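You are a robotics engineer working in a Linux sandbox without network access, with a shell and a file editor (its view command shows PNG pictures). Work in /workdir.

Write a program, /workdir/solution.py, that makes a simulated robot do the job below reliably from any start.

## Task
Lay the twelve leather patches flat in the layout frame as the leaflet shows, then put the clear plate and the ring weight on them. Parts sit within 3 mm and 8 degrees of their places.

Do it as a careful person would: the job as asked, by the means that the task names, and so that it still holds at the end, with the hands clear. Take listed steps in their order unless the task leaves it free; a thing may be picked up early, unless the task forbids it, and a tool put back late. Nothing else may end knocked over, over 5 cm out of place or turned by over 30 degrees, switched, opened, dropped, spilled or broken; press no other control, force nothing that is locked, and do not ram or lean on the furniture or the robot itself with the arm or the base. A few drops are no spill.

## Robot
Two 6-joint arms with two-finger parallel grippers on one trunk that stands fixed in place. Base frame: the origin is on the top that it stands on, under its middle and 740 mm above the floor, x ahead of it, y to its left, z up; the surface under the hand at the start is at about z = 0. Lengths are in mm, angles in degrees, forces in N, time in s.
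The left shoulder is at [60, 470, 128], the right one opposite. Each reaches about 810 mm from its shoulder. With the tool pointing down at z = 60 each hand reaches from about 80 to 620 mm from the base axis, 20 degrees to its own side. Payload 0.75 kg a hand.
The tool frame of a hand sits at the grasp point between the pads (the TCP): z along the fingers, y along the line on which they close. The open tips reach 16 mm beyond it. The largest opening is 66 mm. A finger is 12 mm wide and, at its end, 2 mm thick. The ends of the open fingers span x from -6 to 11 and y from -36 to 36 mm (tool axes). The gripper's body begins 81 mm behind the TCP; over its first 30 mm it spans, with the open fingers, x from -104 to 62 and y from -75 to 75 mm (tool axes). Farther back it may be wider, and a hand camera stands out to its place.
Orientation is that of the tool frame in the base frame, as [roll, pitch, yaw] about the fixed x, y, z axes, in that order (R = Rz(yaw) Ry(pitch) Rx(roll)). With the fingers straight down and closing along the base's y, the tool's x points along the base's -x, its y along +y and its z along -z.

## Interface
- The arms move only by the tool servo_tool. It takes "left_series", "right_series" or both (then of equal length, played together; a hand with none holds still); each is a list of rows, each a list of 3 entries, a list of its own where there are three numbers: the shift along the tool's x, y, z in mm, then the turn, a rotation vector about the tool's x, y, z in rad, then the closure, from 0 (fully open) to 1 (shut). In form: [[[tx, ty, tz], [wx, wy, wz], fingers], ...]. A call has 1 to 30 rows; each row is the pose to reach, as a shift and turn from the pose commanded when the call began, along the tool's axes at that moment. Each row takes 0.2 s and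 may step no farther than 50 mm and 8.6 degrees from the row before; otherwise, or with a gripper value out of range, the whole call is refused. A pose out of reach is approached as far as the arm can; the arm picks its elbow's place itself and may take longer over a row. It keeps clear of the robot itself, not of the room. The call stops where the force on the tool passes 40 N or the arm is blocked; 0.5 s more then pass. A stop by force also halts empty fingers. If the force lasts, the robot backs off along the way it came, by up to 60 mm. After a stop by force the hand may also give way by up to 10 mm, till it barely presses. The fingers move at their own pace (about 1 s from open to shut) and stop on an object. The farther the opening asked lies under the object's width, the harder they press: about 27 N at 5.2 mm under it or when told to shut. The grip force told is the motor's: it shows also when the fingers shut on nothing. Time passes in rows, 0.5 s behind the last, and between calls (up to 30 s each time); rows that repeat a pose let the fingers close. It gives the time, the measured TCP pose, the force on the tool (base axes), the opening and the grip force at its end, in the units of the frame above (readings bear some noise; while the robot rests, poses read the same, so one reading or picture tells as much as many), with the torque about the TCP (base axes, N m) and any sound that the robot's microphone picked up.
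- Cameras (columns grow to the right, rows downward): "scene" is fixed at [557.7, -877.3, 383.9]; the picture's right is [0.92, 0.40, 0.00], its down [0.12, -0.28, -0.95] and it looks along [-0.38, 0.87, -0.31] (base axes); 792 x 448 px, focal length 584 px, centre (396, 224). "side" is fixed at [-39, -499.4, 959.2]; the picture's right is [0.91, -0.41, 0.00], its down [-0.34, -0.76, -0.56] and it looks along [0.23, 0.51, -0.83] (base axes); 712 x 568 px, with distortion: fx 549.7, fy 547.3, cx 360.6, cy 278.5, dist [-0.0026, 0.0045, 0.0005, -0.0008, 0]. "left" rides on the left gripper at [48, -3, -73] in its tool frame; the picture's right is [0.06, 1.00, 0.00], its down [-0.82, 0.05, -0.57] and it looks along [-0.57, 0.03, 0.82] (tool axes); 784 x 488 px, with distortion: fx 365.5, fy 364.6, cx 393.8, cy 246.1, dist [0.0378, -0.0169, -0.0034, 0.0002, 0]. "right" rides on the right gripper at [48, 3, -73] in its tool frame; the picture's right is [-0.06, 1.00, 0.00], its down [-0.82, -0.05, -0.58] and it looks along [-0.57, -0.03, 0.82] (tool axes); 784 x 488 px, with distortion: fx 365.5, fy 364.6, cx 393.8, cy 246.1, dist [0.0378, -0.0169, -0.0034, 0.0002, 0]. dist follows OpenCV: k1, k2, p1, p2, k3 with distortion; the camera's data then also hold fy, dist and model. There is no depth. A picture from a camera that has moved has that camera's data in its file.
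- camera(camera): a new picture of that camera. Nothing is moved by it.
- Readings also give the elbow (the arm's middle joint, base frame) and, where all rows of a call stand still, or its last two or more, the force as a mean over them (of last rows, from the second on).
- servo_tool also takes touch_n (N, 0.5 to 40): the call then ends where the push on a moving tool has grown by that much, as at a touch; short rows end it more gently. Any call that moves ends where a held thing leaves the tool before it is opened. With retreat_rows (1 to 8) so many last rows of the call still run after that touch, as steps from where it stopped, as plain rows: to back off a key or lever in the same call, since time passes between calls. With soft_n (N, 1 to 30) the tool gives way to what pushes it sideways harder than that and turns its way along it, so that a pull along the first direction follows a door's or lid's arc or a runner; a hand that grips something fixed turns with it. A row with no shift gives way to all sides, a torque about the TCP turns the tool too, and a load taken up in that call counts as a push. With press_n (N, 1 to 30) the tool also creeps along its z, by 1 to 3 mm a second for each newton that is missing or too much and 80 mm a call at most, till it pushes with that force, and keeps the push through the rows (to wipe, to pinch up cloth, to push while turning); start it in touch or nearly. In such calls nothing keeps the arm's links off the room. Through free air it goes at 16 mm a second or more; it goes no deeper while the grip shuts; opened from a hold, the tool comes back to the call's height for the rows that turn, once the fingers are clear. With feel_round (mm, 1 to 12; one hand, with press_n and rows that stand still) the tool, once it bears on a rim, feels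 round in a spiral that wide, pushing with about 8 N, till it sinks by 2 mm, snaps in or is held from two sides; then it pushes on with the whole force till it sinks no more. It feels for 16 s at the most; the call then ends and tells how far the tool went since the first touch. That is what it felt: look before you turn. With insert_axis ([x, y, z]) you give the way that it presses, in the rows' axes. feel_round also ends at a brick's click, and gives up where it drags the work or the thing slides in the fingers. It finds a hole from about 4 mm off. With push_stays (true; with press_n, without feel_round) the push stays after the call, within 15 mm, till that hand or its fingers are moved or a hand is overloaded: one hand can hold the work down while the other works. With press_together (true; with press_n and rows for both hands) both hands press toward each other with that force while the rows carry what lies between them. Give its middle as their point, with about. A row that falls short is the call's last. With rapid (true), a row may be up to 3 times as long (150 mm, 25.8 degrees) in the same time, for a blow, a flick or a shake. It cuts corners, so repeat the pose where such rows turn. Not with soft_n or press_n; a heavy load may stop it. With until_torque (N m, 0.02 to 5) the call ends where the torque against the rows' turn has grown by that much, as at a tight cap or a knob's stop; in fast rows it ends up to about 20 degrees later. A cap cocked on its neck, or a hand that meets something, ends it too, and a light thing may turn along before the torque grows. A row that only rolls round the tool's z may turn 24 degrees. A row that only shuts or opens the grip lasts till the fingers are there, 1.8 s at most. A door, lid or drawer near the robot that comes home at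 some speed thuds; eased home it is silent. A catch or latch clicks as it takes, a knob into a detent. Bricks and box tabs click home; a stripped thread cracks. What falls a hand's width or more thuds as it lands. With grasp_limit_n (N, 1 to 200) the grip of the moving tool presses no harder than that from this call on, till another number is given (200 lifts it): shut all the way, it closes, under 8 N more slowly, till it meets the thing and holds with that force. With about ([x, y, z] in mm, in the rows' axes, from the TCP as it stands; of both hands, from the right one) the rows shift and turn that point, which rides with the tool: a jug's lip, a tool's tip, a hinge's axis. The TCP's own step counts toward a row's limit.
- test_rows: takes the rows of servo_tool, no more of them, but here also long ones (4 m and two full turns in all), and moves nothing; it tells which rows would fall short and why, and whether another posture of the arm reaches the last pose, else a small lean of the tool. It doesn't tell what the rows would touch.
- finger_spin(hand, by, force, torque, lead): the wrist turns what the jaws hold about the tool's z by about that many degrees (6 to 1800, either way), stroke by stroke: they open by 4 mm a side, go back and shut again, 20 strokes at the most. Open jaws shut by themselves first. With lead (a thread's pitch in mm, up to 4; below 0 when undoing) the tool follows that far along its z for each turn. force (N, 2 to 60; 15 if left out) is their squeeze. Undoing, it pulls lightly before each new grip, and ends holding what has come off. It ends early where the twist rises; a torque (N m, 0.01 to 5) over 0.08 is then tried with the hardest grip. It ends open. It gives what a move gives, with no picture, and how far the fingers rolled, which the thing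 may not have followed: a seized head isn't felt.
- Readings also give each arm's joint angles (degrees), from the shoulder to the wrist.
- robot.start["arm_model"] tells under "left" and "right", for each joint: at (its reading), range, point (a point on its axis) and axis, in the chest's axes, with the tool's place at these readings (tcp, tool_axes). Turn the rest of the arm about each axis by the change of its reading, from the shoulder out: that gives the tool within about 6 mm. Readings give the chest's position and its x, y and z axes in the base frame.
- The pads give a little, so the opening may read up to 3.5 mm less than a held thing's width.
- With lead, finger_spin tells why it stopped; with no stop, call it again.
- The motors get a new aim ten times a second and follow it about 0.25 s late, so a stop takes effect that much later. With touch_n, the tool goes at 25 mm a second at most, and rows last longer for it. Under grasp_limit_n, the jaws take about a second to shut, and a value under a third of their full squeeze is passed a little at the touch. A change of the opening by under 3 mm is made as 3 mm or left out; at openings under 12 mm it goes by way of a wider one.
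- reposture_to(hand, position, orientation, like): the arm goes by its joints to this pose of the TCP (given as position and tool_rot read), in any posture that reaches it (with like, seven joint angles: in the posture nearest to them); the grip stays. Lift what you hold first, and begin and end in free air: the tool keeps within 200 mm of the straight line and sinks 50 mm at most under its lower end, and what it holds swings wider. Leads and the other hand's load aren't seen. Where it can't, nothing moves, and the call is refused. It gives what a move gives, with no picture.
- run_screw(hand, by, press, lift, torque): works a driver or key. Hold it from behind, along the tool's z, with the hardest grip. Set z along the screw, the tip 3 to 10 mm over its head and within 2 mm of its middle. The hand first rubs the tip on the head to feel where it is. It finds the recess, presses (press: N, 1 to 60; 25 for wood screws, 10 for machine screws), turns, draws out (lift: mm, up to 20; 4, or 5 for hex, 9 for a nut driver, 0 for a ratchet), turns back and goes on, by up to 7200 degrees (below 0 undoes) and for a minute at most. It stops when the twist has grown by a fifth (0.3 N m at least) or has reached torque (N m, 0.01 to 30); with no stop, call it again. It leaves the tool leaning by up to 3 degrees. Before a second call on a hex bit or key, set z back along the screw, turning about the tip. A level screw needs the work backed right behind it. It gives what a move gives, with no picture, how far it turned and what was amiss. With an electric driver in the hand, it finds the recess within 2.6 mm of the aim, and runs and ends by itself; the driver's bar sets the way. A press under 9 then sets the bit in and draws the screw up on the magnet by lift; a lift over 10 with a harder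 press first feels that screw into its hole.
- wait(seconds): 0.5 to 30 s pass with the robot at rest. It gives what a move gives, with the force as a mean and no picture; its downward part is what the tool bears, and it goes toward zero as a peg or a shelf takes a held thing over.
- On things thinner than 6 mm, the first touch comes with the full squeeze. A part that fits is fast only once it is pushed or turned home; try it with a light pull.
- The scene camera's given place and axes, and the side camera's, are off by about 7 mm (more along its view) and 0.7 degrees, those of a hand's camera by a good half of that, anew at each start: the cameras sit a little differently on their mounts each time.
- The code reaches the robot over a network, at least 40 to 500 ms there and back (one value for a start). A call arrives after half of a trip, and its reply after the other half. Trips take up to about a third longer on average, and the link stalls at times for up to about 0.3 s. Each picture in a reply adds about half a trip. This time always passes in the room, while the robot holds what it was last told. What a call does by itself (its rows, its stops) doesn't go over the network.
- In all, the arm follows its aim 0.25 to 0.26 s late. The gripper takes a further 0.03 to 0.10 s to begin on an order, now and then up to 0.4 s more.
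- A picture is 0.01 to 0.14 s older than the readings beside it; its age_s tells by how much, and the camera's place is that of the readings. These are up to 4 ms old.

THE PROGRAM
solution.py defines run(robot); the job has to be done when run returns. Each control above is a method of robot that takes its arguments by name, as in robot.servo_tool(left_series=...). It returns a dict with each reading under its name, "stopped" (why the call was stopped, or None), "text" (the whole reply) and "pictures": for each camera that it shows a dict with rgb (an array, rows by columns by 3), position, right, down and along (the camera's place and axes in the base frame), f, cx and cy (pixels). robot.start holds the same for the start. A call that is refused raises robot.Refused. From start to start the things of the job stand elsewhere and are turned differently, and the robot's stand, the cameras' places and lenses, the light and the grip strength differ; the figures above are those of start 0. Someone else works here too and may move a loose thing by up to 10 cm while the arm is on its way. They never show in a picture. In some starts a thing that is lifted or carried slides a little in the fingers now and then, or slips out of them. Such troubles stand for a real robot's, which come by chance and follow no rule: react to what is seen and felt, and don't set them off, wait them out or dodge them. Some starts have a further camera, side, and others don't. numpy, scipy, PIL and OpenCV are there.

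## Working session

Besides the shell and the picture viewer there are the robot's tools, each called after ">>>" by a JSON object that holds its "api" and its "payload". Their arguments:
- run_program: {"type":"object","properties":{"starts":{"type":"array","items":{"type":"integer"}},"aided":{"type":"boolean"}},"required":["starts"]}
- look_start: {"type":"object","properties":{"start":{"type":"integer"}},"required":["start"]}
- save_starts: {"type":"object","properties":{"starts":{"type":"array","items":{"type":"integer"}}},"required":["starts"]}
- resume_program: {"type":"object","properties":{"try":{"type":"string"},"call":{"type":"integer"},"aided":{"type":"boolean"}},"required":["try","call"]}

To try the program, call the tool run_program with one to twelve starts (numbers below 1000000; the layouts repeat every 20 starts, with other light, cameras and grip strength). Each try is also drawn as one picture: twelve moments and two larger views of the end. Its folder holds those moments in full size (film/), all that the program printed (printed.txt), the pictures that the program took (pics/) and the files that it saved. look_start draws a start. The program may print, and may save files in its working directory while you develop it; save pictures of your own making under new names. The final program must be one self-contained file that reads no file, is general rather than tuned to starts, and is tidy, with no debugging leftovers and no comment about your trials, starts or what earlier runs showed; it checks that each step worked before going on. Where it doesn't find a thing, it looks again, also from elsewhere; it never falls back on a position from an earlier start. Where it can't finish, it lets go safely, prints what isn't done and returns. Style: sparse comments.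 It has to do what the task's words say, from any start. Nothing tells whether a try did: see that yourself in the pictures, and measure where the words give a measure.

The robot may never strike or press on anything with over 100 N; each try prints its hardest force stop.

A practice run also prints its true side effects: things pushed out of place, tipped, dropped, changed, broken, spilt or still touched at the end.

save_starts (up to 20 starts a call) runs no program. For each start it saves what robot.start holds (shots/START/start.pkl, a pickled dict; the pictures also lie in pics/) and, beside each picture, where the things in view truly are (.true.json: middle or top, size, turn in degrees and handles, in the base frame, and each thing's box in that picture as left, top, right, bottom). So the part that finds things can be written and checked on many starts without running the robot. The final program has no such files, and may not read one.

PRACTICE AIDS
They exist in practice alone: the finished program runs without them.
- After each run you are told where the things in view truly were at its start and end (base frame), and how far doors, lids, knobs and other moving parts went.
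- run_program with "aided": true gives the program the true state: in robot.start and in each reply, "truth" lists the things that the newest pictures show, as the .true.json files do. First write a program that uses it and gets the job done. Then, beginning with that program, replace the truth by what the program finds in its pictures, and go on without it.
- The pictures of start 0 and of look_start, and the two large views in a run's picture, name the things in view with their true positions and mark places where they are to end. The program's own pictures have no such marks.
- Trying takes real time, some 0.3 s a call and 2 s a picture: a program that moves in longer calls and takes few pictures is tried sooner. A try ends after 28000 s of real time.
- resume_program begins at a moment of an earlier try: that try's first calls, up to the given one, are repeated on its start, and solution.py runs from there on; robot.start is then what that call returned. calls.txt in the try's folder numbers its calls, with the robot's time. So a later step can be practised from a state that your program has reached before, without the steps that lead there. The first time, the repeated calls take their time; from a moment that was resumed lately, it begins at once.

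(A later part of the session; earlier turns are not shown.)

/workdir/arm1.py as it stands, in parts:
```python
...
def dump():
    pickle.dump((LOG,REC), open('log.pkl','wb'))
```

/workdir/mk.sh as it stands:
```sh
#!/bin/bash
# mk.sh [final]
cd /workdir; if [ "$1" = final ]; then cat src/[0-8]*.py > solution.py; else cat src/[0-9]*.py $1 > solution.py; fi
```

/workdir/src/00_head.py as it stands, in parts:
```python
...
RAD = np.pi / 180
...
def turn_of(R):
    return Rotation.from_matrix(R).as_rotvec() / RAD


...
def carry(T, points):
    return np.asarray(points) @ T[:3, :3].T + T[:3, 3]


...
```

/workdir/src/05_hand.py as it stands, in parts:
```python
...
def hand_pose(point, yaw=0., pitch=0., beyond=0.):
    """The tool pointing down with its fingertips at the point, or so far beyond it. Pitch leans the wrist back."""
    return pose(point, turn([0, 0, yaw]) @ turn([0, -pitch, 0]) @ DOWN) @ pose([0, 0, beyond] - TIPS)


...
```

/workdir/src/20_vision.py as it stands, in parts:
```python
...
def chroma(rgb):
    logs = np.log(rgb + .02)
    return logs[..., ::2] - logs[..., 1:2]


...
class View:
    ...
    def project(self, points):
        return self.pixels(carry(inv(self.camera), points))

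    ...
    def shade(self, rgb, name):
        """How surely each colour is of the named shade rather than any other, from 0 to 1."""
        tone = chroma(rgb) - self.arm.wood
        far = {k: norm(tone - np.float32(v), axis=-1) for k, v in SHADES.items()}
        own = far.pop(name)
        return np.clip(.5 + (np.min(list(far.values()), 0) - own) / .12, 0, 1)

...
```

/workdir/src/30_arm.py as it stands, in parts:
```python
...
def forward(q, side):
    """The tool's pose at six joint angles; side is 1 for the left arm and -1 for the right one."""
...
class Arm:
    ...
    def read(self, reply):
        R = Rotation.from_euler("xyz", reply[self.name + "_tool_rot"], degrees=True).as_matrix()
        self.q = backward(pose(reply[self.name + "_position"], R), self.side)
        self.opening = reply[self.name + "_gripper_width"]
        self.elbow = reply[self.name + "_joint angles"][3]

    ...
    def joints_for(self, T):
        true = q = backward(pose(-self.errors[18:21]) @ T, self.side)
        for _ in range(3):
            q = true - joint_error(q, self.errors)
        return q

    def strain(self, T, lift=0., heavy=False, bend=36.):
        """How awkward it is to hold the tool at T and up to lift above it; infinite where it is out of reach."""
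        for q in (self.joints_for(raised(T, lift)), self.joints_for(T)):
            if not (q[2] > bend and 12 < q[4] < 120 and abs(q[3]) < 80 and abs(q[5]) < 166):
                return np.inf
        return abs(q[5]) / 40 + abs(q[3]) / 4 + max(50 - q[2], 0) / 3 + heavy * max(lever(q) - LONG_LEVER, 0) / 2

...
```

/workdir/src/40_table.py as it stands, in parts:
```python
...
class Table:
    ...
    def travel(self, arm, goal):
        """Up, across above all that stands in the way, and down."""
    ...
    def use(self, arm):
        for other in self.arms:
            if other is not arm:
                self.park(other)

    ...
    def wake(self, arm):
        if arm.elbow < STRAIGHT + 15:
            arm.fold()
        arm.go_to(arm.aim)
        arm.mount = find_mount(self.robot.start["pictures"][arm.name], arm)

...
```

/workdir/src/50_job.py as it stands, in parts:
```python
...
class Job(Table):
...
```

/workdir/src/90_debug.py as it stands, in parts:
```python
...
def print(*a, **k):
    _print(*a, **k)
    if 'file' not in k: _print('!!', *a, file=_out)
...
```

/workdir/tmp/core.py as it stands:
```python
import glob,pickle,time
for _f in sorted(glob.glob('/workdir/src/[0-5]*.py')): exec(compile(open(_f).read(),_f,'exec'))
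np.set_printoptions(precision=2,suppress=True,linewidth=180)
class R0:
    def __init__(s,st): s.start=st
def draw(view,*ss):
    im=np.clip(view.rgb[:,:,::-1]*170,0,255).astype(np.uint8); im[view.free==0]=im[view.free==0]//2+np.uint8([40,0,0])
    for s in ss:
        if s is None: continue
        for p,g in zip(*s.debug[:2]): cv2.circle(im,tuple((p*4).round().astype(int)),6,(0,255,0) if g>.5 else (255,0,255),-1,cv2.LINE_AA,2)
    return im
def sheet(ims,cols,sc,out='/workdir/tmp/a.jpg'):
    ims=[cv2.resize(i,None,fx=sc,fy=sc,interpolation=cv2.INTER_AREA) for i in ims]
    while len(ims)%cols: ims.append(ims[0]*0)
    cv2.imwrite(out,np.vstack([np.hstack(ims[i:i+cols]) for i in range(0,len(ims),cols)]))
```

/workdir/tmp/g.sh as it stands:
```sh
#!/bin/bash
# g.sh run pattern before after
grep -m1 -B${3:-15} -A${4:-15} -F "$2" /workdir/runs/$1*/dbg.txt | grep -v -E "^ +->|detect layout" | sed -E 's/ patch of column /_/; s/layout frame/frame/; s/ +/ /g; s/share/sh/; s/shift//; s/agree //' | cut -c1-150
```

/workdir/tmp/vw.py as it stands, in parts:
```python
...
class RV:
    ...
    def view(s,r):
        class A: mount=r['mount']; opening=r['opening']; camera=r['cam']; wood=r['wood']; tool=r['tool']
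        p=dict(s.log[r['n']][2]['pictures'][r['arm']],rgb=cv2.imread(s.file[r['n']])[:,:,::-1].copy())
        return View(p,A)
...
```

>>> {"api": "run_program", "payload": {"starts": [109,110,111,112,113,117]}}

```text
start 109: the program ran to its end; ended at 582 s after 432 calls; force stops 0; side effects: none; picture: runs/028_start109/film.png
truly, at the start (base frame, mm): layout frame middle [336.0, 72.0, 19.0], turned -90.0 degrees; leather patch middle [234.0, -233.0, 19.0], turned -83.0 degrees; leather patch middle [247.0, 263.0, 19.0], turned -102.0 degrees; leather patch middle [304.0, -236.0, 19.0], turned -86.0 degrees; leather patch middle [325.0, 351.0, 19.0], turned -96.0 degrees; leather patch middle [307.0, -148.0, 19.0], turned -77.0 degrees; leather patch middle [245.0, 438.0, 19.0], turned -99.0 degrees; leather patch middle [307.0, -320.0, 19.0], turned -87.0 degrees; leather patch middle [324.0, 267.0, 19.0], turned -79.0 degrees; leather patch middle [320.0, 438.0, 19.0], turned -104.0 degrees; leather patch middle [235.0, -148.0, 19.0], turned -84.0 degrees; leather patch middle [228.0, -319.0, 19.0], turned -95.0 degrees; leather patch middle [244.0, 353.0, 19.0], turned -80.0 degrees; pressing plate middle [447.0, 352.0, 51.0], turned -90.0 degrees; ring weight middle [446.0, -184.0, 25.0], turned 6.0 degrees; patch board middle [365.0, 352.0, 11.0], turned -90.0 degrees
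truly, at the end (base frame, mm): layout frame middle [336.0, 72.0, 19.0], turned -90.0 degrees; leather patch middle [293.0, 148.0, 18.0], turned -91.0 degrees; leather patch middle [335.0, 150.0, 18.0], turned -91.0 degrees; leather patch middle [379.0, 152.0, 18.0], turned -91.0 degrees; leather patch middle [296.0, 98.0, 18.0], turned -89.0 degrees; leather patch middle [340.0, 98.0, 18.0], turned -90.0 degrees; leather patch middle [383.0, 98.0, 18.0], turned -91.0 degrees; leather patch middle [290.0, 45.0, 18.0], turned -90.0 degrees; leather patch middle [331.0, 45.0, 18.0], turned -91.0 degrees; leather patch middle [374.0, 45.0, 18.0], turned -91.0 degrees; leather patch middle [294.0, -9.0, 18.0], turned -89.0 degrees; leather patch middle [338.0, -7.0, 18.0], turned -90.0 degrees; leather patch middle [380.0, -6.0, 18.0], turned -91.0 degrees; pressing plate middle [336.0, 73.0, 51.0], turned -90.0 degrees; ring weight middle [337.0, 74.0, 42.0], turned 37.0 degrees; patch board middle [365.0, 352.0, 11.0], turned -90.0 degrees
done
cpu 29 s, nudges 0

start 110: the program ran to its end; ended at 328 s after 216 calls; force stops 0; side effects: none; picture: runs/028_start110/film.png
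truly, at the start (base frame, mm): layout frame middle [339.0, 32.0, 19.0], turned -91.0 degrees; leather patch middle [245.0, -255.0, 19.0], turned -83.0 degrees; leather patch middle [252.0, 273.0, 19.0], turned -101.0 degrees; leather patch middle [316.0, -258.0, 19.0], turned -86.0 degrees; leather patch middle [329.0, 363.0, 19.0], turned -95.0 degrees; leather patch middle [318.0, -170.0, 19.0], turned -77.0 degrees; leather patch middle [247.0, 448.0, 19.0], turned -98.0 degrees; leather patch middle [319.0, -342.0, 19.0], turned -87.0 degrees; leather patch middle [329.0, 279.0, 19.0], turned -78.0 degrees; leather patch middle [323.0, 449.0, 19.0], turned -103.0 degrees; leather patch middle [247.0, -170.0, 19.0], turned -84.0 degrees; leather patch middle [240.0, -341.0, 19.0], turned -95.0 degrees; leather patch middle [248.0, 364.0, 19.0], turned -79.0 degrees; pressing plate middle [451.0, 365.0, 51.0], turned -89.0 degrees; ring weight middle [499.0, -233.0, 25.0], turned -5.0 degrees; patch board middle [361.0, -258.0, 9.0], turned -91.0 degrees
truly, at the end (base frame, mm): layout frame middle [339.0, 32.0, 19.0], turned -91.0 degrees; leather patch middle [295.0, 109.0, 18.0], turned -91.0 degrees; leather patch middle [338.0, 111.0, 18.0], turned -92.0 degrees; leather patch middle [76.0, -16.0, 2.0], turned -95.0 degrees; leather patch middle [329.0, 363.0, 19.0], turned -95.0 degrees; leather patch middle [318.0, -170.0, 19.0], turned -77.0 degrees; leather patch middle [247.0, 448.0, 19.0], turned -98.0 degrees; leather patch middle [319.0, -342.0, 19.0], turned -87.0 degrees; leather patch middle [329.0, 279.0, 19.0], turned -78.0 degrees; leather patch middle [323.0, 449.0, 19.0], turned -103.0 degrees; leather patch middle [247.0, -170.0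, 19.0], turned -84.0 degrees; leather patch middle [240.0, -341.0, 19.0], turned -95.0 degrees; leather patch middle [248.0, 364.0, 19.0], turned -79.0 degrees; pressing plate middle [451.0, 365.0, 51.0], turned -89.0 degrees; ring weight middle [499.0, -233.0, 25.0], turned -5.0 degrees; patch board middle [369.0, 364.0, 11.0], turned -89.0 degrees
again (call 140): the brown patch of column 1 is not where it was
stopped: the brown patch of column 1 is not to be found
not done: brown patch of column 1, red patch of column 2, black patch of column 2, grey patch of column 2, brown patch of column 3, red patch of column 3, black patch of column 3, black patch of column 4, grey patch of column 4, red patch of column 4, clear plate, ring weight
cpu 62 s, nudges 0

start 111: the program ran to its end; ended at 656 s after 456 calls; force stops 0; side effects: none; picture: runs/028_start111/film.png
truly, at the start (base frame, mm): layout frame middle [318.0, 66.0, 19.0], turned -94.0 degrees; leather patch middle [233.0, -244.0, 19.0], turned -83.0 degrees; leather patch middle [247.0, 263.0, 19.0], turned -102.0 degrees; leather patch middle [304.0, -246.0, 19.0], turned -86.0 degrees; leather patch middle [325.0, 351.0, 19.0], turned -96.0 degrees; leather patch middle [304.0, -158.0, 19.0], turned -77.0 degrees; leather patch middle [245.0, 438.0, 19.0], turned -99.0 degrees; leather patch middle [307.0, -330.0, 19.0], turned -87.0 degrees; leather patch middle [324.0, 267.0, 19.0], turned -79.0 degrees; leather patch middle [320.0, 438.0, 19.0], turned -104.0 degrees; leather patch middle [233.0, -159.0, 19.0], turned -84.0 degrees; leather patch middle [229.0, -330.0, 19.0], turned -95.0 degrees; leather patch middle [244.0, 353.0, 19.0], turned -80.0 degrees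; pressing plate middle [447.0, 352.0, 51.0], turned -90.0 degrees; ring weight middle [438.0, -321.0, 25.0], turned -98.0 degrees; patch board middle [348.0, -246.0, 9.0], turned -91.0 degrees
truly, at the end (base frame, mm): layout frame middle [318.0, 66.0, 19.0], turned -94.0 degrees; leather patch middle [280.0, 145.0, 18.0], turned -94.0 degrees; leather patch middle [323.0, 144.0, 18.0], turned -95.0 degrees; leather patch middle [367.0, 143.0, 18.0], turned -94.0 degrees; leather patch middle [281.0, 95.0, 18.0], turned -93.0 degrees; leather patch middle [325.0, 91.0, 18.0], turned -94.0 degrees; leather patch middle [367.0, 89.0, 18.0], turned -94.0 degrees; leather patch middle [271.0, 43.0, 18.0], turned -95.0 degrees; leather patch middle [311.0, 40.0, 18.0], turned -95.0 degrees; leather patch middle [355.0, 37.0, 18.0], turned -94.0 degrees; leather patch middle [270.0, -10.0, 18.0], turned -93.0 degrees; leather patch middle [314.0, -12.0, 18.0], turned -95.0 degrees; leather patch middle [357.0, -14.0, 18.0], turned -94.0 degrees; pressing plate middle [319.0, 67.0, 51.0], turned -95.0 degrees; ring weight middle [318.0, 68.0, 42.0], turned -58.0 degrees; patch board middle [365.0, 352.0, 11.0], turned -90.0 degrees
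again (call 272): left arm: stopped in row 4 (left hand): the held thing left the tool; the commanded pose is now the measured one
done
cpu 30 s, nudges 0

start 112: the program ran to its end; ended at 592 s after 428 calls; force stops 0; side effects: none; picture: runs/028_start112/film.png
truly, at the start (base frame, mm): layout frame middle [297.0, 17.0, 19.0], turned -95.0 degrees; leather patch middle [243.0, -293.0, 19.0], turned -90.0 degrees; leather patch middle [247.0, 213.0, 19.0], turned -102.0 degrees; leather patch middle [313.0, -304.0, 19.0], turned -93.0 degrees; leather patch middle [325.0, 301.0, 19.0], turned -96.0 degrees; leather patch middle [325.0, -217.0, 19.0], turned -84.0 degrees; leather patch middle [245.0, 388.0, 19.0], turned -99.0 degrees; leather patch middle [306.0, -388.0, 19.0], turned -94.0 degrees; leather patch middle [324.0, 217.0, 19.0], turned -79.0 degrees; leather patch middle [320.0, 388.0, 19.0], turned -104.0 degrees; leather patch middle [254.0, -209.0, 19.0], turned -91.0 degrees; leather patch middle [228.0, -378.0, 19.0], turned -102.0 degrees; leather patch middle [244.0, 303.0, 19.0], turned -80.0 degrees; pressing plate middle [447.0, 302.0, 51.0], turned -90.0 degrees; ring weight middle [485.0, -193.0, 25.0], turned 142.0 degrees; patch board middle [357.0, -309.0, 9.0], turned -98.0 degrees
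truly, at the end (base frame, mm): layout frame middle [297.0, 17.0, 19.0], turned -95.0 degrees; leather patch middle [260.0, 96.0, 18.0], turned -96.0 degrees; leather patch middle [302.0, 95.0, 18.0], turned -96.0 degrees; leather patch middle [346.0, 93.0, 18.0], turned -96.0 degrees; leather patch middle [259.0, 46.0, 18.0], turned -94.0 degrees; leather patch middle [303.0, 42.0, 18.0], turned -95.0 degrees; leather patch middle [345.0, 39.0, 18.0], turned -95.0 degrees; leather patch middle [249.0, -6.0, 18.0], turned -96.0 degrees; leather patch middle [289.0, -9.0, 18.0], turned -95.0 degrees; leather patch middle [332.0, -13.0, 18.0], turned -95.0 degrees; leather patch middle [248.0, -60.0, 18.0], turned -94.0 degrees; leather patch middle [292.0, -61.0, 18.0], turned -95.0 degrees; leather patch middle [334.0, -65.0, 18.0], turned -95.0 degrees; pressing plate middle [296.0, 16.0, 51.0], turned -95.0 degrees; ring weight middle [295.0, 16.0, 42.0], turned 168.0 degrees; patch board middle [357.0, -309.0, 9.0], turned -98.0 degrees
done
cpu 29 s, nudges 0

start 113: the program ran to its end; ended at 854 s after 681 calls; force stops 0; side effects: none; picture: runs/028_start113/film.png
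truly, at the start (base frame, mm): layout frame middle [336.0, 59.0, 19.0], turned -98.0 degrees; leather patch middle [235.0, -243.0, 19.0], turned -82.0 degrees; leather patch middle [256.0, 274.0, 19.0], turned -101.0 degrees; leather patch middle [306.0, -244.0, 19.0], turned -85.0 degrees; leather patch middle [333.0, 364.0, 19.0], turned -95.0 degrees; leather patch middle [307.0, -156.0, 19.0], turned -76.0 degrees; leather patch middle [251.0, 449.0, 19.0], turned -98.0 degrees; leather patch middle [311.0, -328.0, 19.0], turned -86.0 degrees; leather patch middle [334.0, 280.0, 19.0], turned -78.0 degrees; leather patch middle [326.0, 451.0, 19.0], turned -103.0 degrees; leather patch middle [235.0, -157.0, 19.0], turned -83.0 degrees; leather patch middle [232.0, -328.0, 19.0], turned -94.0 degrees; leather patch middle [252.0, 364.0, 19.0], turned -79.0 degrees; pressing plate middle [455.0, 367.0, 51.0], turned -89.0 degrees; ring weight middle [398.0, -273.0, 25.0], turned 84.0 degrees; patch board middle [373.0, 366.0, 11.0], turned -89.0 degrees
truly, at the end (base frame, mm): layout frame middle [336.0, 59.0, 19.0], turned -98.0 degrees; leather patch middle [302.0, 141.0, 18.0], turned -99.0 degrees; leather patch middle [345.0, 138.0, 18.0], turned -99.0 degrees; leather patch middle [390.0, 132.0, 18.0], turned -99.0 degrees; leather patch middle [299.0, 90.0, 18.0], turned -98.0 degrees; leather patch middle [344.0, 83.0, 18.0], turned -98.0 degrees; leather patch middle [385.0, 78.0, 18.0], turned -98.0 degrees; leather patch middle [286.0, 38.0, 18.0], turned -99.0 degrees; leather patch middle [326.0, 33.0, 18.0], turned -99.0 degrees; leather patch middle [369.0, 26.0, 18.0], turned -99.0 degrees; leather patch middle [282.0, -15.0, 18.0],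 turned -98.0 degrees; leather patch middle [326.0, -19.0, 18.0], turned -98.0 degrees; leather patch middle [368.0, -24.0, 18.0], turned -98.0 degrees; pressing plate middle [335.0, 59.0, 51.0], turned -98.0 degrees; ring weight middle [91.0, 10.0, 16.0], turned 80.0 degrees; patch board middle [373.0, 366.0, 11.0], turned -89.0 degrees
again (call 471): the ring weight is not seen in the hand
again (call 487): the ring weight is not where it was
again (call 518): the hand does not come to rest at the ring weight
again (call 542): the hand does not come to rest at the ring weight
stopped: the hand does not come to rest at the ring weight
not done: ring weight
cpu 41 s, nudges 0

start 117: the program ran to its end; ended at 520 s after 446 calls; force stops 0; side effects: none; picture: runs/028_start117/film.png
truly, at the start (base frame, mm): layout frame middle [287.0, 57.0, 19.0], turned -91.0 degrees; leather patch middle [236.0, -258.0, 19.0], turned -84.0 degrees; leather patch middle [244.0, 272.0, 19.0], turned -104.0 degrees; leather patch middle [307.0, -261.0, 19.0], turned -87.0 degrees; leather patch middle [326.0, 358.0, 19.0], turned -98.0 degrees; leather patch middle [309.0, -174.0, 19.0], turned -78.0 degrees; leather patch middle [248.0, 447.0, 19.0], turned -101.0 degrees; leather patch middle [309.0, -346.0, 19.0], turned -88.0 degrees; leather patch middle [322.0, 274.0, 19.0], turned -81.0 degrees; leather patch middle [324.0, 445.0, 19.0], turned -106.0 degrees; leather patch middle [238.0, -173.0, 19.0], turned -85.0 degrees; leather patch middle [230.0, -344.0, 19.0], turned -96.0 degrees; leather patch middle [245.0, 362.0, 19.0], turned -82.0 degrees; pressing plate middle [447.0, 355.0, 51.0], turned -92.0 degrees; ring weight middle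 [454.0, 26.0, 16.0], turned 41.0 degrees; patch board middle [365.0, 357.0, 11.0], turned -92.0 degrees
truly, at the end (base frame, mm): layout frame middle [287.0, 57.0, 19.0], turned -91.0 degrees; leather patch middle [244.0, 134.0, 18.0], turned -92.0 degrees; leather patch middle [287.0, 136.0, 18.0], turned -93.0 degrees; leather patch middle [332.0, 136.0, 18.0], turned -92.0 degrees; leather patch middle [248.0, 84.0, 18.0], turned -90.0 degrees; leather patch middle [292.0, 83.0, 18.0], turned -90.0 degrees; leather patch middle [335.0, 83.0, 18.0], turned -90.0 degrees; leather patch middle [240.0, 31.0, 18.0], turned -92.0 degrees; leather patch middle [282.0, 31.0, 18.0], turned -91.0 degrees; leather patch middle [324.0, 29.0, 18.0], turned -92.0 degrees; leather patch middle [244.0, -22.0, 18.0], turned -90.0 degrees; leather patch middle [288.0, -21.0, 18.0], turned -92.0 degrees; leather patch middle [332.0, -21.0, 18.0], turned -92.0 degrees; pressing plate middle [287.0, 58.0, 51.0], turned -91.0 degrees; ring weight middle [286.0, 57.0, 42.0], turned 21.0 degrees; patch board middle [365.0, 357.0, 11.0], turned -92.0 degrees
done
cpu 28 s, nudges 0
```

```bash
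cd /workdir && tmp/g.sh 028_start110 "is not where it was" 32 60; cat tmp/t23.py
```

```text
 settle True 0 [-1.49 -0.47 0.79 0.47 -0.35 -0.66]
 [pic 116 right]
 sight brown_1: 1.00 sh 1.00  [ 0.54 0.57 -0.53 -0. -0.01 0. ]
 settle True 1 [0.93 0.02 0.68 0.31 0.34 0.15]
 descend 2 [-0.3 -1.32 2.79 -0.34 -0.21 0.16]
 grip 0 -> 43.3
STEP brown_1 call 122 t 173.0
 deliver right
 [pic 124 right]
 look brown_1: 0.98 sh 0.77  [ 1.3 0.75 0.53 -0.03 -0.1 -1.39]
 sight frame: 0.99 sh 0.47  [-0.12 -0.21 -0.32 0.01 0.1 0.04]
 set_down right
 descend 1 [ 0.73 -0.2 1.06 0.07 0.13 -0.06]
 descend 1 [-4.7 -0.2 1.59 -0.13 0.13 0.45]
 descend 1 [-0.39 -0.77 2.83 -0.02 -0.17 0.15]
 settle True 3 [ 1.39 0.65 1.51 0.08 -0.27 0.05]
 descend 1 [ 0.31 -0.69 1.03 -0.33 -0.07 -0.04]
 grip 57.3 -> 57.2
STEP brown_1 call 135 t 191.0
 fetch brown_1
 plan left cost 6 width 44.4 play 14 tilt 0 yaw 0 at [159.68 30.75 0. 0. 0. -0.64]
 [pic 138 left]
 sight brown_1: 1.00 sh 1.00  [-0.55 -1.32 0.34 -0.01 -0.01 -0.81]
 settle True 0 [-0.36 1.17 0.29 -0.07 0.11 -0.45]
 [pic 140 left]
 sight brown_1: 0.00 sh 1.00  [0. 0. 0. 0. 0. 0.]
 sight brown_1: 0.00 sh 1.00  [0. 0. 0. 0. 0. 0.]
 sight brown_1: 0.00 sh 1.00  [0. 0. 0. 0. 0. 0.]
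!! again (call 140): the brown_1 is not where it was
 grip 66.0 -> 66.0
 grip 66.0 -> 66.0
STEP brown_1 call 143 t 205.2
 find brown_1
 [pic 145 left]
 [pic 147 left]
 [pic 149 left]
 [pic 151 left]
 [pic 154 right]
 [pic 156 right]
 [pic 158 right]
 [pic 160 right]
 [pic 162 right]
 [pic 164 right]
 [pic 166 right]
 [pic 168 right]
 detect black_2: 0.98 sh 0.70  [ 320. -170. 13. -0. 0. 13.]
 detect brown_3: 0.98 sh 1.00  [ 318. -344. 16. -0. 0. 3.]
 [pic 170 right]
 detect black_2: 1.00 sh 0.82  [ 322. -170. 17. 0. -0. 13.]
 detect brown_3: 1.00 sh 0.52  [ 319. -343. 17. 0. -0. 3.]
 detect black_4: 1.00 sh 0.97  [ 245. -168. 14. -0. -0. 6.]
 detect black_4: 0.78 sh 1.00  [ 245. -340. 20. -0. -0. -4.]
 detect grey_4: 0.74 sh 1.00  [ 243. -341. 17. -0. -0. 173.]
 [pic 172 right]
 detect black_2: 1.00 sh 1.00  [ 323. -170. 17. 0. 0. 13.]
 detect black_2: 0.85 sh 0.65  [ 245. -344. 16. 0. 0. -103.]
 detect black_4: 1.00 sh 0.79  [ 247. -169. 17. -0. -0. 6.]
 detect black_4: 0.95 sh 0.66  [ 241. -343. 18. -0. 0. 172.]
 detect grey_4: 1.00 sh 0.61  [ 243. -341. 17. 0. -0. -5.]
 [pic 174 right]
 detect black_4: 1.00 sh 1.00  [ 247. -168. 17. 0. 0. 6.]
 detect black_4: 0.97 sh 0.50  [ 246. -338. 17. -0. 0. -5.]
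 [pic 177 left]
 detect black_2: 0.74 sh 0.73  [557. 222. 17. 0. 0. 171.]
 detect black_3: 0.78 sh 0.82  [558. 224. 17. -0. 0. -17.]
 [pic 179 left]
 detect red_2: 1.00 sh 1.00  [326. 365. 16. 0. 0. -5.]
 detect red_3: 0.98 sh 1.00  [328. 278. 17. 0. 0. 12.]
 detect black_3: 0.98 sh 1.00  [324. 450. 18. -0. -0. -13.]
 [pic 181 left]
 detect red_2: 1.00 sh 0.72  [327. 365. 16. -0. 0. -5.]
 detect grey_2: 1.00 sh 1.00  [249. 449. 17. 0. 0. -8.]
 detect red_3: 1.00 sh 1.00  [329. 278. 17. 0. 0. 12.]
 detect black_4: 0.94 sh 0.50  [325. 452. 17. 0. -0. 89.]
 detect red_4: 1.00 sh 1.00  [251. 363. 17. -0. 0. 11.]
 [pic 183 left]
 detect red_2: 1.00 sh 1.00  [327. 363. 17. -0. -0. -5.]
 detect grey_2: 1.00 sh 0.51  [249. 448. 17. -0. -0. -8.]
 detect red_3: 1.00 sh 1.00  [329. 277. 17. -0. -0. 12.]
 detect red_4: 1.00 sh 0.77  [251. 362. 17. -0. -0. 11.]
 [pic 185 left]
 detect grey_2: 1.00 sh 0.69  [248. 445. 18. -0. -0. -8.]
 detect red_4: 1.00 sh 1.00  [252. 360. 17. -0. -0. 11.]
 [pic 187 left]
 [pic 189 left]
 [pic 191 left]
 [pic 193 left]
 [pic 195 left]
 [pic 198 right]
exec(open('/workdir/tmp/core.py').read()); exec(open('/workdir/tmp/vw.py').read())
import sys
R=RV(sys.argv[1] if '_' in sys.argv[1] else int(sys.argv[1])); ims=[]; half=int(sys.argv[2])
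for a in sys.argv[3:]:
    n,*k=a.split(':'); rs=[q for q in R.views if q['n']==int(n) and (k[0] in q['name'] if k else q['name']!='layout frame')]
    r=rs[-1]; v=R.view(r); th=R.things[r['name']]
    print(n,r['who'],r['name'],[q['seen'] and round(q['seen'][1],2) for q in rs],v.bright)
    T=r['guess']; L=[(v.project(carry(T,np.c_[th.corners,[th.height]*len(th.corners)])),(0,255,255))]
    s=r['seen'] or (0,0,0,np.zeros((0,2)),[])
    ims.append(crop(v,s[3],s[4],v.project(carry(T,[0,0,th.height/2])),lines=L,half=half,sc=3) if half else draw(v))
    if not half:
        for p,g in zip(s[3],s[4]): cv2.circle(ims[-1],tuple((p*4).round().astype(int)),6,(0,255,0) if g>.5 else (255,0,255),-1,cv2.LINE_AA,2)
        cv2.polylines(ims[-1],[L[0][0].round().astype(np.int32)],True,(0,255,255),1,cv2.LINE_AA)
c=min(len(ims),2 if len(ims)<5 else 3); sheet(ims,c,min(1,1500/c/ims[0].shape[1]))
```

```bash
cd /workdir && tmp/g.sh 028_start113 "is not seen in the hand" 28 75
```

```text
 grip 37.2 -> 37.2
STEP clear plate call 458 t 589.8
 check clear plate 
 [pic 459 left]
 sight frame: 0.98 sh 0.31  [ 0.3 -0.12 -0.31 0.06 0. 0. ]
 check clear plate: 0.80 sh 0.46  [-0.86 0.34 -0.34 -0.03 0.29 0.37]
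 check clear plate: 0.89 sh 0.46  [-0.53 0.42 -1.02 0.07 0.25 0.02]
 check clear plate: 0.89 sh 0.46  [-0.54 0.42 -1.01 0.08 0.26 0.05]
 REST clear plate True [-0.9 0.22 -0.35 -0.07 0.28 0.37] 
STEP ring weight call 459 t 589.8
 fetch ring weight
 plan right cost 30 width 54.0 play 12 tilt 30 yaw 30 at [ 399.05 -270.7 7.78 -0.2 1.01 -0.06]
 [pic 462 right]
 sight ring weight: 0.94 sh 1.00  [ 1.8 1.07 -0.09 0.41 -1.09 -0.19]
 settle True 0 [-1.12 -1. -1.37 -0.3 0.31 -0.31]
 [pic 464 right]
 sight ring weight: 0.92 sh 1.00  [ 0.71 0.95 1. 0.06 -0.15 -1.33]
 settle True 0 [ 1.21 -0.82 0.27 -0.3 -0.18 0.21]
 descend 1 [-0.3 0.77 0.96 0.12 0.01 0.68]
 grip 0 -> 53.5
STEP ring weight call 468 t 606.0
 deliver right
 [pic 471 right]
 look ring weight: 0.50 sh 0.85  [-0.09 0.45 -0.21 -0.04 -0.02 0.03]
 look ring weight: 0.52 sh 0.85  [ 0.43 1.65 0.24 2.35 -1.12 -0.03]
!! again (call 471): the ring weight is not seen in the hand
 let_go right
 set_down right
 descend 1 [-0.08 0.25 2.07 -0.31 0.02 -0.13]
 descend 1 [-0.83 0.25 1.58 -0.09 0.21 0.25]
 descend 1 [-0.21 0.49 0.66 -0.22 0.08 0.18]
 settle True 0 [-0.24 0.45 0.64 -0.22 0.08 0.18]
 descend 1 [-0.33 0.02 -0.15 0.19 0.12 -0.36]
 grip 67.5 -> 66.0
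 grip 66.0 -> 66.0
STEP ring weight call 482 t 628.6
 find ring weight
 [pic 485 left]
 detect ring weight: 1.00 sh 1.00  [150. 31. -1. -1. 0. -0.]
 detect ring weight: 0.83 sh 1.00  [147. 29. -4. -5. 5. -0.]
 detect ring weight: 1.00 sh 1.00  [150. 31. -1. -1. 0. 0.]
 detect ring weight: 1.00 sh 1.00  [150. 31. -1. -0. 0. 0.]
 detect ring weight: 1.00 sh 1.00  [150. 31. -1. -1. 1. -0.]
STEP ring weight call 485 t 636.1
 fetch ring weight
 plan left cost 8 width 54.0 play 12 tilt 8 yaw -75 at [149.69 31.09 -0.82 -0.63 0.25 0.11]
 [pic 487 left]
 sight ring weight: 0.00 sh 1.00  [0. 0. 0. 0. 0. 0.]
 sight ring weight: 0.00 sh 1.00  [0. 0. 0. 0. 0. 0.]
 sight ring weight: 0.00 sh 1.00  [0. 0. 0. 0. 0. 0.]
!! again (call 487): the ring weight is not where it was
STEP ring weight call 487 t 642.3
 find ring weight
 [pic 489 left]
 [pic 491 left]
 [pic 493 left]
 detect ring weight: 0.74 sh 1.00  [93. 7. -9. -4. -1. -0.]
 detect ring weight: 0.74 sh 1.00  [94. 7. -9. -4. -2. 0.]
 detect ring weight: 0.75 sh 1.00  [93. 8. -9. -3. -1. 0.]
 detect ring weight: 0.75 sh 1.00  [93. 7. -9. -5. -1. -0.]
 detect ring weight: 0.74 sh 1.00  [93. 7. -9. -4. 0. -0.]
STEP ring weight call 493 t 651.3
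 fetch ring weight
 plan left cost 8 width 54.0 play 12 tilt 8 yaw -90 at [93.13 7.25 -9.1 -3.63 -0.96 0.31]
 [pic 495 left]
 sight ring weight: 1.00 sh 1.00  [-0.75 4.37 8.65 4.21 0.84 -0.47]
 settle True 0 [-0.42 0.31 -0.99 0.38 -0.08 -0.12]
 [pic 497 left]
 sight ring weight: 1.00 sh 1.00  [ 0.3 0.92 -0.09 0.27 -0.04 1.13]
 settle False 20 [ -1.11 -0.76 -24.58 -0.33 -0.09 0.43]
!! again (call 518): the hand does not come to rest at the ring weight
STEP ring weight call 518 t 679.9
 fetch ring weight
 plan left cost 8 width 54.0 play 12 tilt 8 yaw -75 at [92.62 11.76 -1.75 0.9 -0.16 0.95]
 [pic 521 left]
 sight ring weight: 1.00 sh 1.00  [-0.12 -0.6 0.84 -0.13 -0. -0.02]
 settle False 20 [ -0.91 2.17 -23.78 -0.32 0.15 0.61]
!! again (call 542): the hand does not come to rest at the ring weight
STEP ring weight call 542 t 705.1
 fetch ring weight
 plan left cost 0 width 54.0 play 12 tilt 0 yaw -90 at [92.62 11.76 -1.78 0.88 -0.16 0.93]
 [pic 544 left]
 sight ring weight: 1.00 sh 1.00  [ 0.22 0.36 1.07 -0.05 0.02 0.59]
 settle False 20 [ -0.11 2.04 -19.93 -0.65 -0.08 0.17]
!! again the hand does not come to rest at the ring weight
STEP ring weight call 565 t 728.7
 fetch ring weight
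 plan left cost 0 width 54.0 play 12 tilt 0 yaw -75 at [92.61 11.84 -1.03 0.84 -0.13 1.52]
 [pic 567 left]
 sight ring weight: 1.00 sh 1.00  [-0.59 0.23 -0.09 0.02 0.05 -0.63]
 settle False 20 [ -1.26 2.42 -22.33 -0.31 -0.1 0.34]
!! again the hand does not come to rest at the ring weight
STEP ring weight call 588 t 752.4
 fetch ring weight
```

```bash
cd /workdir && ls runs/028_start110/pics | sed -n 1,200p | tr '\n' ' ' | cut -c1-1500; cat tmp/mont.py; cat tmp/vw.py
```

```text
000_left.json 000_left.png 000_right.json 000_right.png 000_scene.json 000_scene.png 000_side.json 000_side.png 005_right.json 005_right.png 007_right.json 007_right.png 010_right.json 010_right.png 014_left.json 014_left.png 016_left.json 016_left.png 019_left.json 019_left.png 023_right.json 023_right.png 025_right.json 025_right.png 028_right.json 028_right.png 030_right.json 030_right.png 033_right.json 033_right.png 035_right.json 035_right.png 039_left.json 039_left.png 042_left.json 042_left.png 044_left.json 044_left.png 047_left.json 047_left.png 049_left.json 049_left.png 053_right.json 053_right.png 055_right.json 055_right.png 063_right.json 063_right.png 078_left.json 078_left.png 082_left.json 082_left.png 089_left.json 089_left.png 092_left.json 092_left.png 101_left.json 101_left.png 104_left.json 104_left.png 107_left.json 107_left.png 110_left.json 110_left.png 117_left.json 117_left.png 119_left.json 119_left.png 130_left.json 130_left.png 133_left.json 133_left.png 137_right.json 137_right.png 139_right.json 139_right.png 149_right.json 149_right.png 165_left.json 165_left.png 167_left.json 167_left.png 172_left.json 172_left.png 174_left.json 174_left.png 177_left.json 177_left.png 179_left.json 179_left.png 182_right.json 182_right.png 185_right.json 185_right.png 187_right.json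 187_right.png 189_right.json 189_right.png 191_right.json 191_right.png 193_right.json 193_right.png 196_right.json 196_right.png 198_right.json 198_right.png 200_right.json 200_
import sys,cv2,numpy as np
out=sys.argv[1]; cols=int(sys.argv[2]); sc=float(sys.argv[3]); fs=sys.argv[4:]
ims=[]
for f in fs:
    im=cv2.imread(f); im=cv2.resize(im,(int(784*sc),int(784*sc*im.shape[0]/im.shape[1])),interpolation=cv2.INTER_AREA if sc<1 else cv2.INTER_CUBIC)
    cv2.putText(im,f.split('/')[-1][:-4],(5,18),0,.6,(0,255,255),2); ims.append(im)
h=max(i.shape[0] for i in ims); ims=[np.pad(i,((0,h-i.shape[0]),(0,0),(0,0))) for i in ims]
while len(ims)%cols: ims.append(np.zeros_like(ims[0]))
cv2.imwrite(out,np.vstack([np.hstack(ims[i:i+cols]) for i in range(0,len(ims),cols)]))
# exec after core. RV(run) gives .views (dicts), .view(rec) -> View, .truth(n)
import os
class RV:
    def __init__(s,d):
        s.d=sorted(glob.glob('/workdir/runs/%03d_*'%d))[-1] if isinstance(d,int) else glob.glob('/workdir/runs/'+d+'*')[0]
        s.log=pickle.load(open(s.d+'/log.pkl','rb')); s.views=pickle.load(open(s.d+'/views.pkl','rb'))
        files=[f for f in sorted(glob.glob(s.d+'/pics/*.png'),key=lambda f:int(os.path.basename(f).split('_')[0])) if not os.path.basename(f).startswith('000_')]
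        cams=[i for i,l in enumerate(s.log) if l[0]=='camera']
        s.file=dict(zip(cams,files[len(files)-len(cams):] if len(files)>len(cams) else files))
        s.patches=[Patch(c,r) for c in range(4) for r in range(3)]
        s.things={t.name:t for t in s.patches+[Frame(s.patches),Plate(),Ring()]}
    def view(s,r):
        class A: mount=r['mount']; opening=r['opening']; camera=r['cam']; wood=r['wood']; tool=r['tool']
        p=dict(s.log[r['n']][2]['pictures'][r['arm']],rgb=cv2.imread(s.file[r['n']])[:,:,::-1].copy())
        return View(p,A)
    def truth(s,n,T):
        tr=s.log[n][2].get('truth'); tr=tr.get('things',tr) if isinstance(tr,dict) else tr
        return tr and min((t for t in tr if 'leather' in t['name']),key=lambda t:norm(np.array(t['centre'][:2])-T[:2,3]),default=None)
def crop(v,pts,good,centre,half=110,sc=3,lines=()):
    im=np.clip(v.rgb[:,:,::-1]*190,0,255).astype(np.uint8)
    M=np.float32([[sc,0,(half-centre[0])*sc],[0,sc,(half*.8-centre[1])*sc]])
    im=cv2.warpAffine(im,M,(2*half*sc,int(1.6*half*sc)),flags=cv2.INTER_CUBIC)
    for L,c in lines: cv2.polylines(im,[((L@M[:,:2].T+M[:,2])*4).round().astype(np.int32)],True,c,1,cv2.LINE_AA,2)
    for p,g in zip(pts@M[:,:2].T+M[:,2],good): cv2.circle(im,tuple((p*4).round().astype(int)),7,(0,255,0) if g>.5 else (255,0,255),-1,cv2.LINE_AA,2)
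    return im
```

View /workdir/runs/028_start113/film.png

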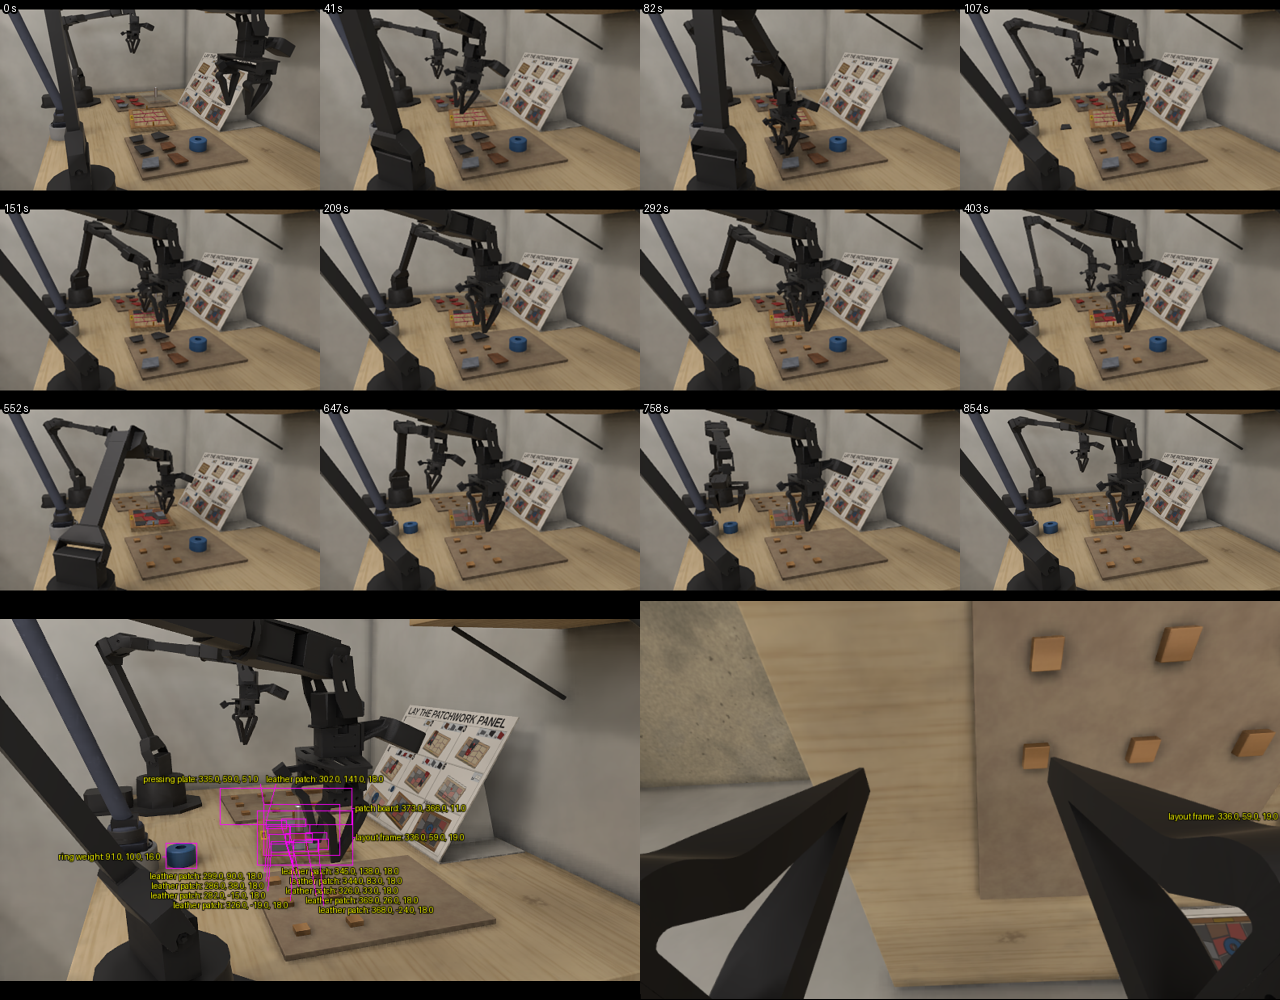

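```bash
cd /workdir && ls runs/028_start113/film; python3 - <<'EOF'
exec(open('/workdir/tmp/core.py').read()); exec(open('/workdir/tmp/vw.py').read())
R=RV('028_start110'); fs=[R.file[n] for n in (140,145,149,162)]
R2=RV('028_start113'); fs+=[R2.file[n] for n in (471,493)]
import os; os.system('python3 tmp/mont.py tmp/a.jpg 2 .9 '+' '.join(fs))
for n in (145,147,149,151,154,162):
    p=R.log[n][2]['pictures']; p=list(p.values())[0]; print(n,np.round(p['position']),np.round(p['along'],2))
EOF
grep -l test_rows tmp/*.py | head
```

```text
00_0s.png
01_41s.png
02_82s.png
03_107s.png
04_151s.png
05_209s.png
06_292s.png
07_403s.png
08_552s.png
09_647s.png
10_758s.png
11_854s.png
145 [155.  28. 242.] [ 0.43  0.02 -0.9 ]
147 [220.  25. 243.] [ 0.42  0.03 -0.9 ]
149 [ 81.  26. 242.] [ 0.43  0.02 -0.9 ]
151 [152. 118. 241.] [ 0.43  0.01 -0.9 ]
154 [151. -58. 244.] [ 0.39 -0.04 -0.92]
162 [193. -60. 246.] [ 0.4  -0.04 -0.92]
```

View /workdir/tmp/a.jpg

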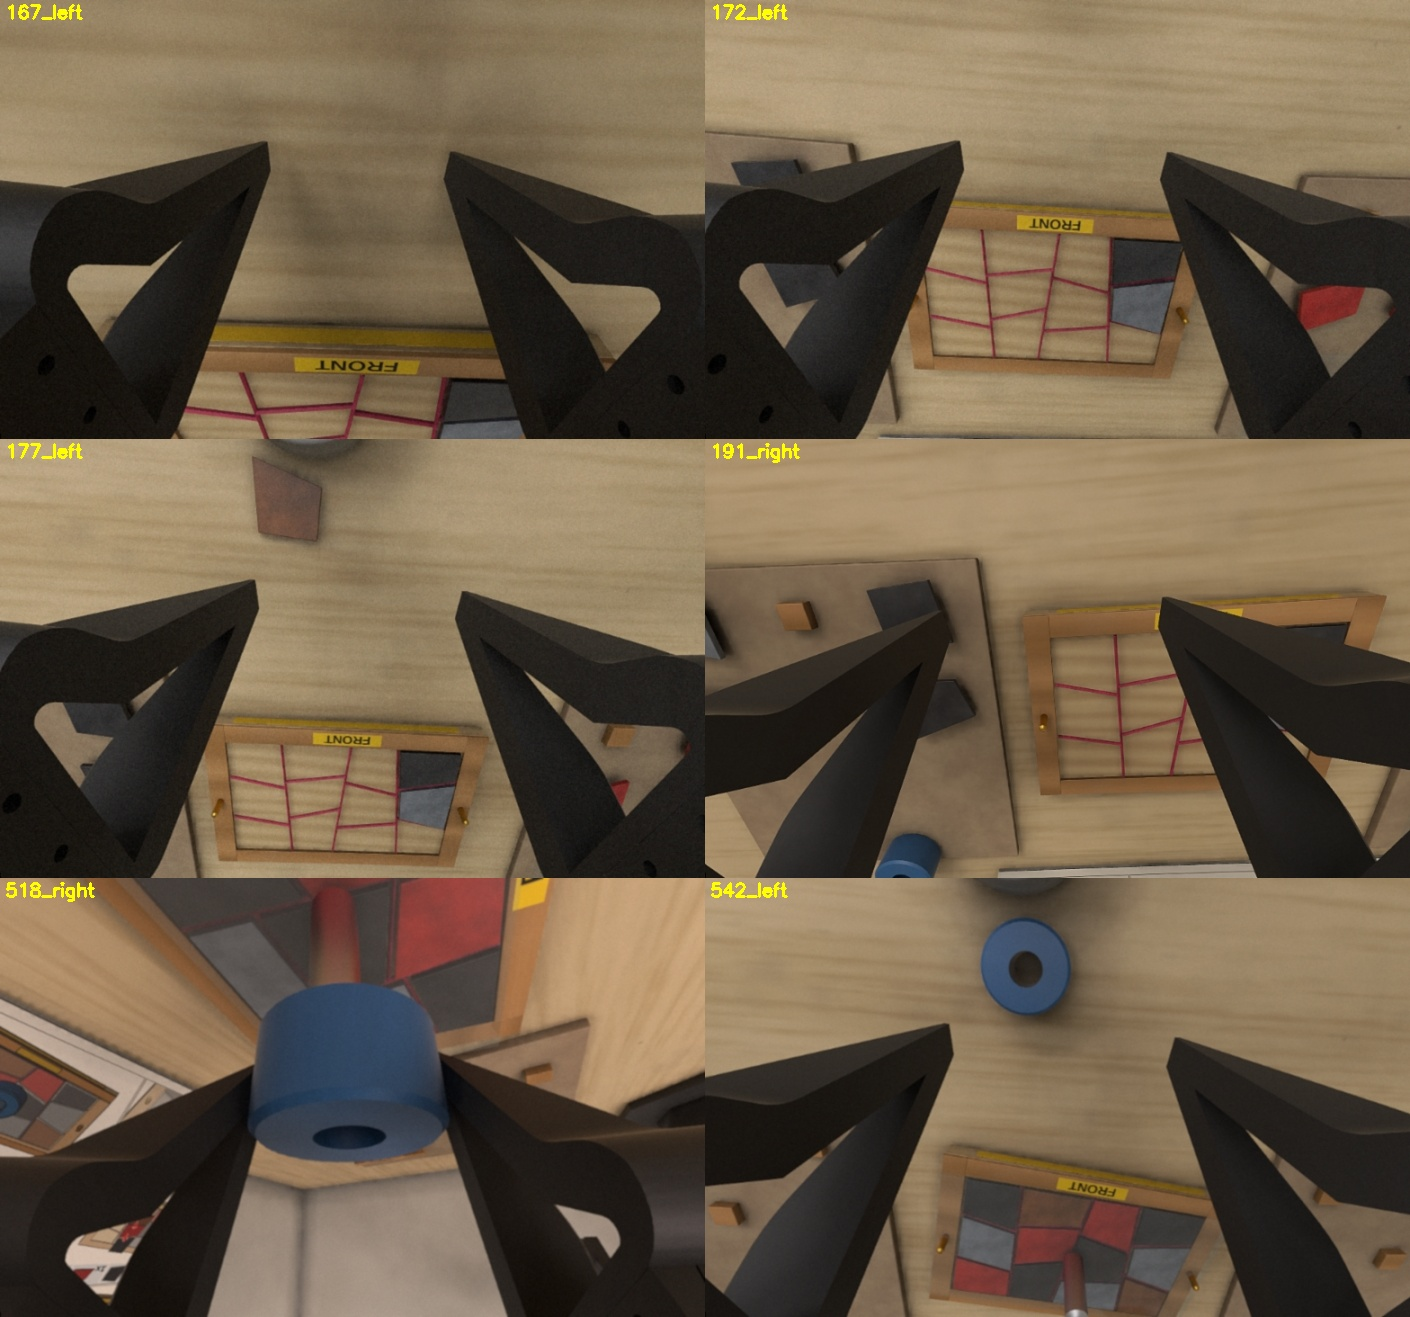

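```bash
cd /workdir && cat > tmp/e11.py <<'EOF'
def _run(L):
    job=Job(L); res=[]
    for arm in job.arms: job.wake(arm)
    shown=0
    for arm in job.arms:
        job.use(arm)
        job.travel(arm, hand_pose([170,60*arm.side,100]))
        for x,y in ((75,0),(90,0),(110,0),(130,0),(60,50),(60,-50),(90,60),(90,-60),(20,80),(20,-80)):
            out=[]
            for yaw in (0,-90,180,90):
                for pitch in (0,-16,16,30):
                    rows=[]; o=inv(forward(arm.aim,arm.side))
                    goals=[hand_pose([x,y,z],yaw,pitch) for z in (100,55,30,15,0)]
                    if np.isinf(arm.strain(goals[-1],55)): out.append('-'); continue
                    q=arm.joints_for(goals[0])
                    Ts=[o@forward(arm.aim+(q-arm.aim)*f,arm.side) for f in (.33,.66)]+[o@g for g in goals]
                    rows=[[T[:3,3].tolist(),(turn_of(T[:3,:3])*RAD).tolist(),0.] for T in Ts]
                    try: r=L.r.test_rows(**{arm.name+'_series':rows})
                    except L.Refused as e: r={'text':'REFUSED '+str(e)}
                    res.append((arm.name,x,y,yaw,pitch,{k:v for k,v in r.items() if k!='pictures'}))
    pickle.dump(res,open('res.pkl','wb'))
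    seen=set()
    for r in res:
        t=r[-1]['text']; k=''.join(c for c in t if not c.isdigit())[:60]
        if k not in seen and len(seen)<4: seen.add(k); print(r)
EOF
./mk.sh tmp/e11.py; python3 - <<'EOF'
exec(open('/workdir/tmp/core.py').read()); exec(open('/workdir/tmp/vw.py').read())
R=RV('028_start110')
r=dict([q for q in R.views if q['n']==140][0]); print(r['wood'])
for n,pt in ((149,(320,68)),(138,None)):
    r['n']=n; v=R.view(r)
    if pt is None: pt=v.project(carry([q for q in R.views if q['n']==n][0]['seen'][0],[0,0,4])).astype(int); r2=[q for q in R.views if q['n']==n][0]; v=R.view(r2); pt=v.project(carry(r2['seen'][0],[0,0,4])).astype(int)
    for d in ((0,0),(-20,-20),(20,20),(-20,20),(70,0),(-70,0)):
        c=v.rgb[pt[1]+d[1]-3:pt[1]+d[1]+4,pt[0]+d[0]-3:pt[0]+d[0]+4].mean((0,1)); print(n,d,c,chroma(c)-r['wood'],v.shade(c,'brown'))
EOF
```

```text
[ 0.15 -0.27]
149 (0, 0) [0.66 0.52 0.44] [0.1  0.12] 0.0
149 (-20, -20) [0.72 0.55 0.46] [0.12 0.11] 0.02180633
149 (20, 20) [0.69 0.52 0.44] [0.13 0.1 ] 0.080237895
149 (-20, 20) [0.76 0.54 0.43] [0.18 0.05] 0.96252215
149 (70, 0) [0.92 0.81 0.62] [-0.01  0.01] 0.0
149 (-70, 0) [1.17 1.03 0.8 ] [-0.02  0.03] 0.0
138 (0, 0) [0.58 0.39 0.26] [ 0.24 -0.09] 1.0
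138 (-20, -20) [0.67 0.45 0.32] [ 0.24 -0.07] 1.0
138 (20, 20) [0.59 0.38 0.25] [ 0.26 -0.13] 1.0
138 (-20, 20) [0.62 0.41 0.28] [ 0.26 -0.09] 1.0
138 (70, 0) [0.88 0.75 0.54] [ 0.01 -0.04] 0.0
138 (-70, 0) [1.01 0.87 0.65] [-0.   -0.03] 0.0
```

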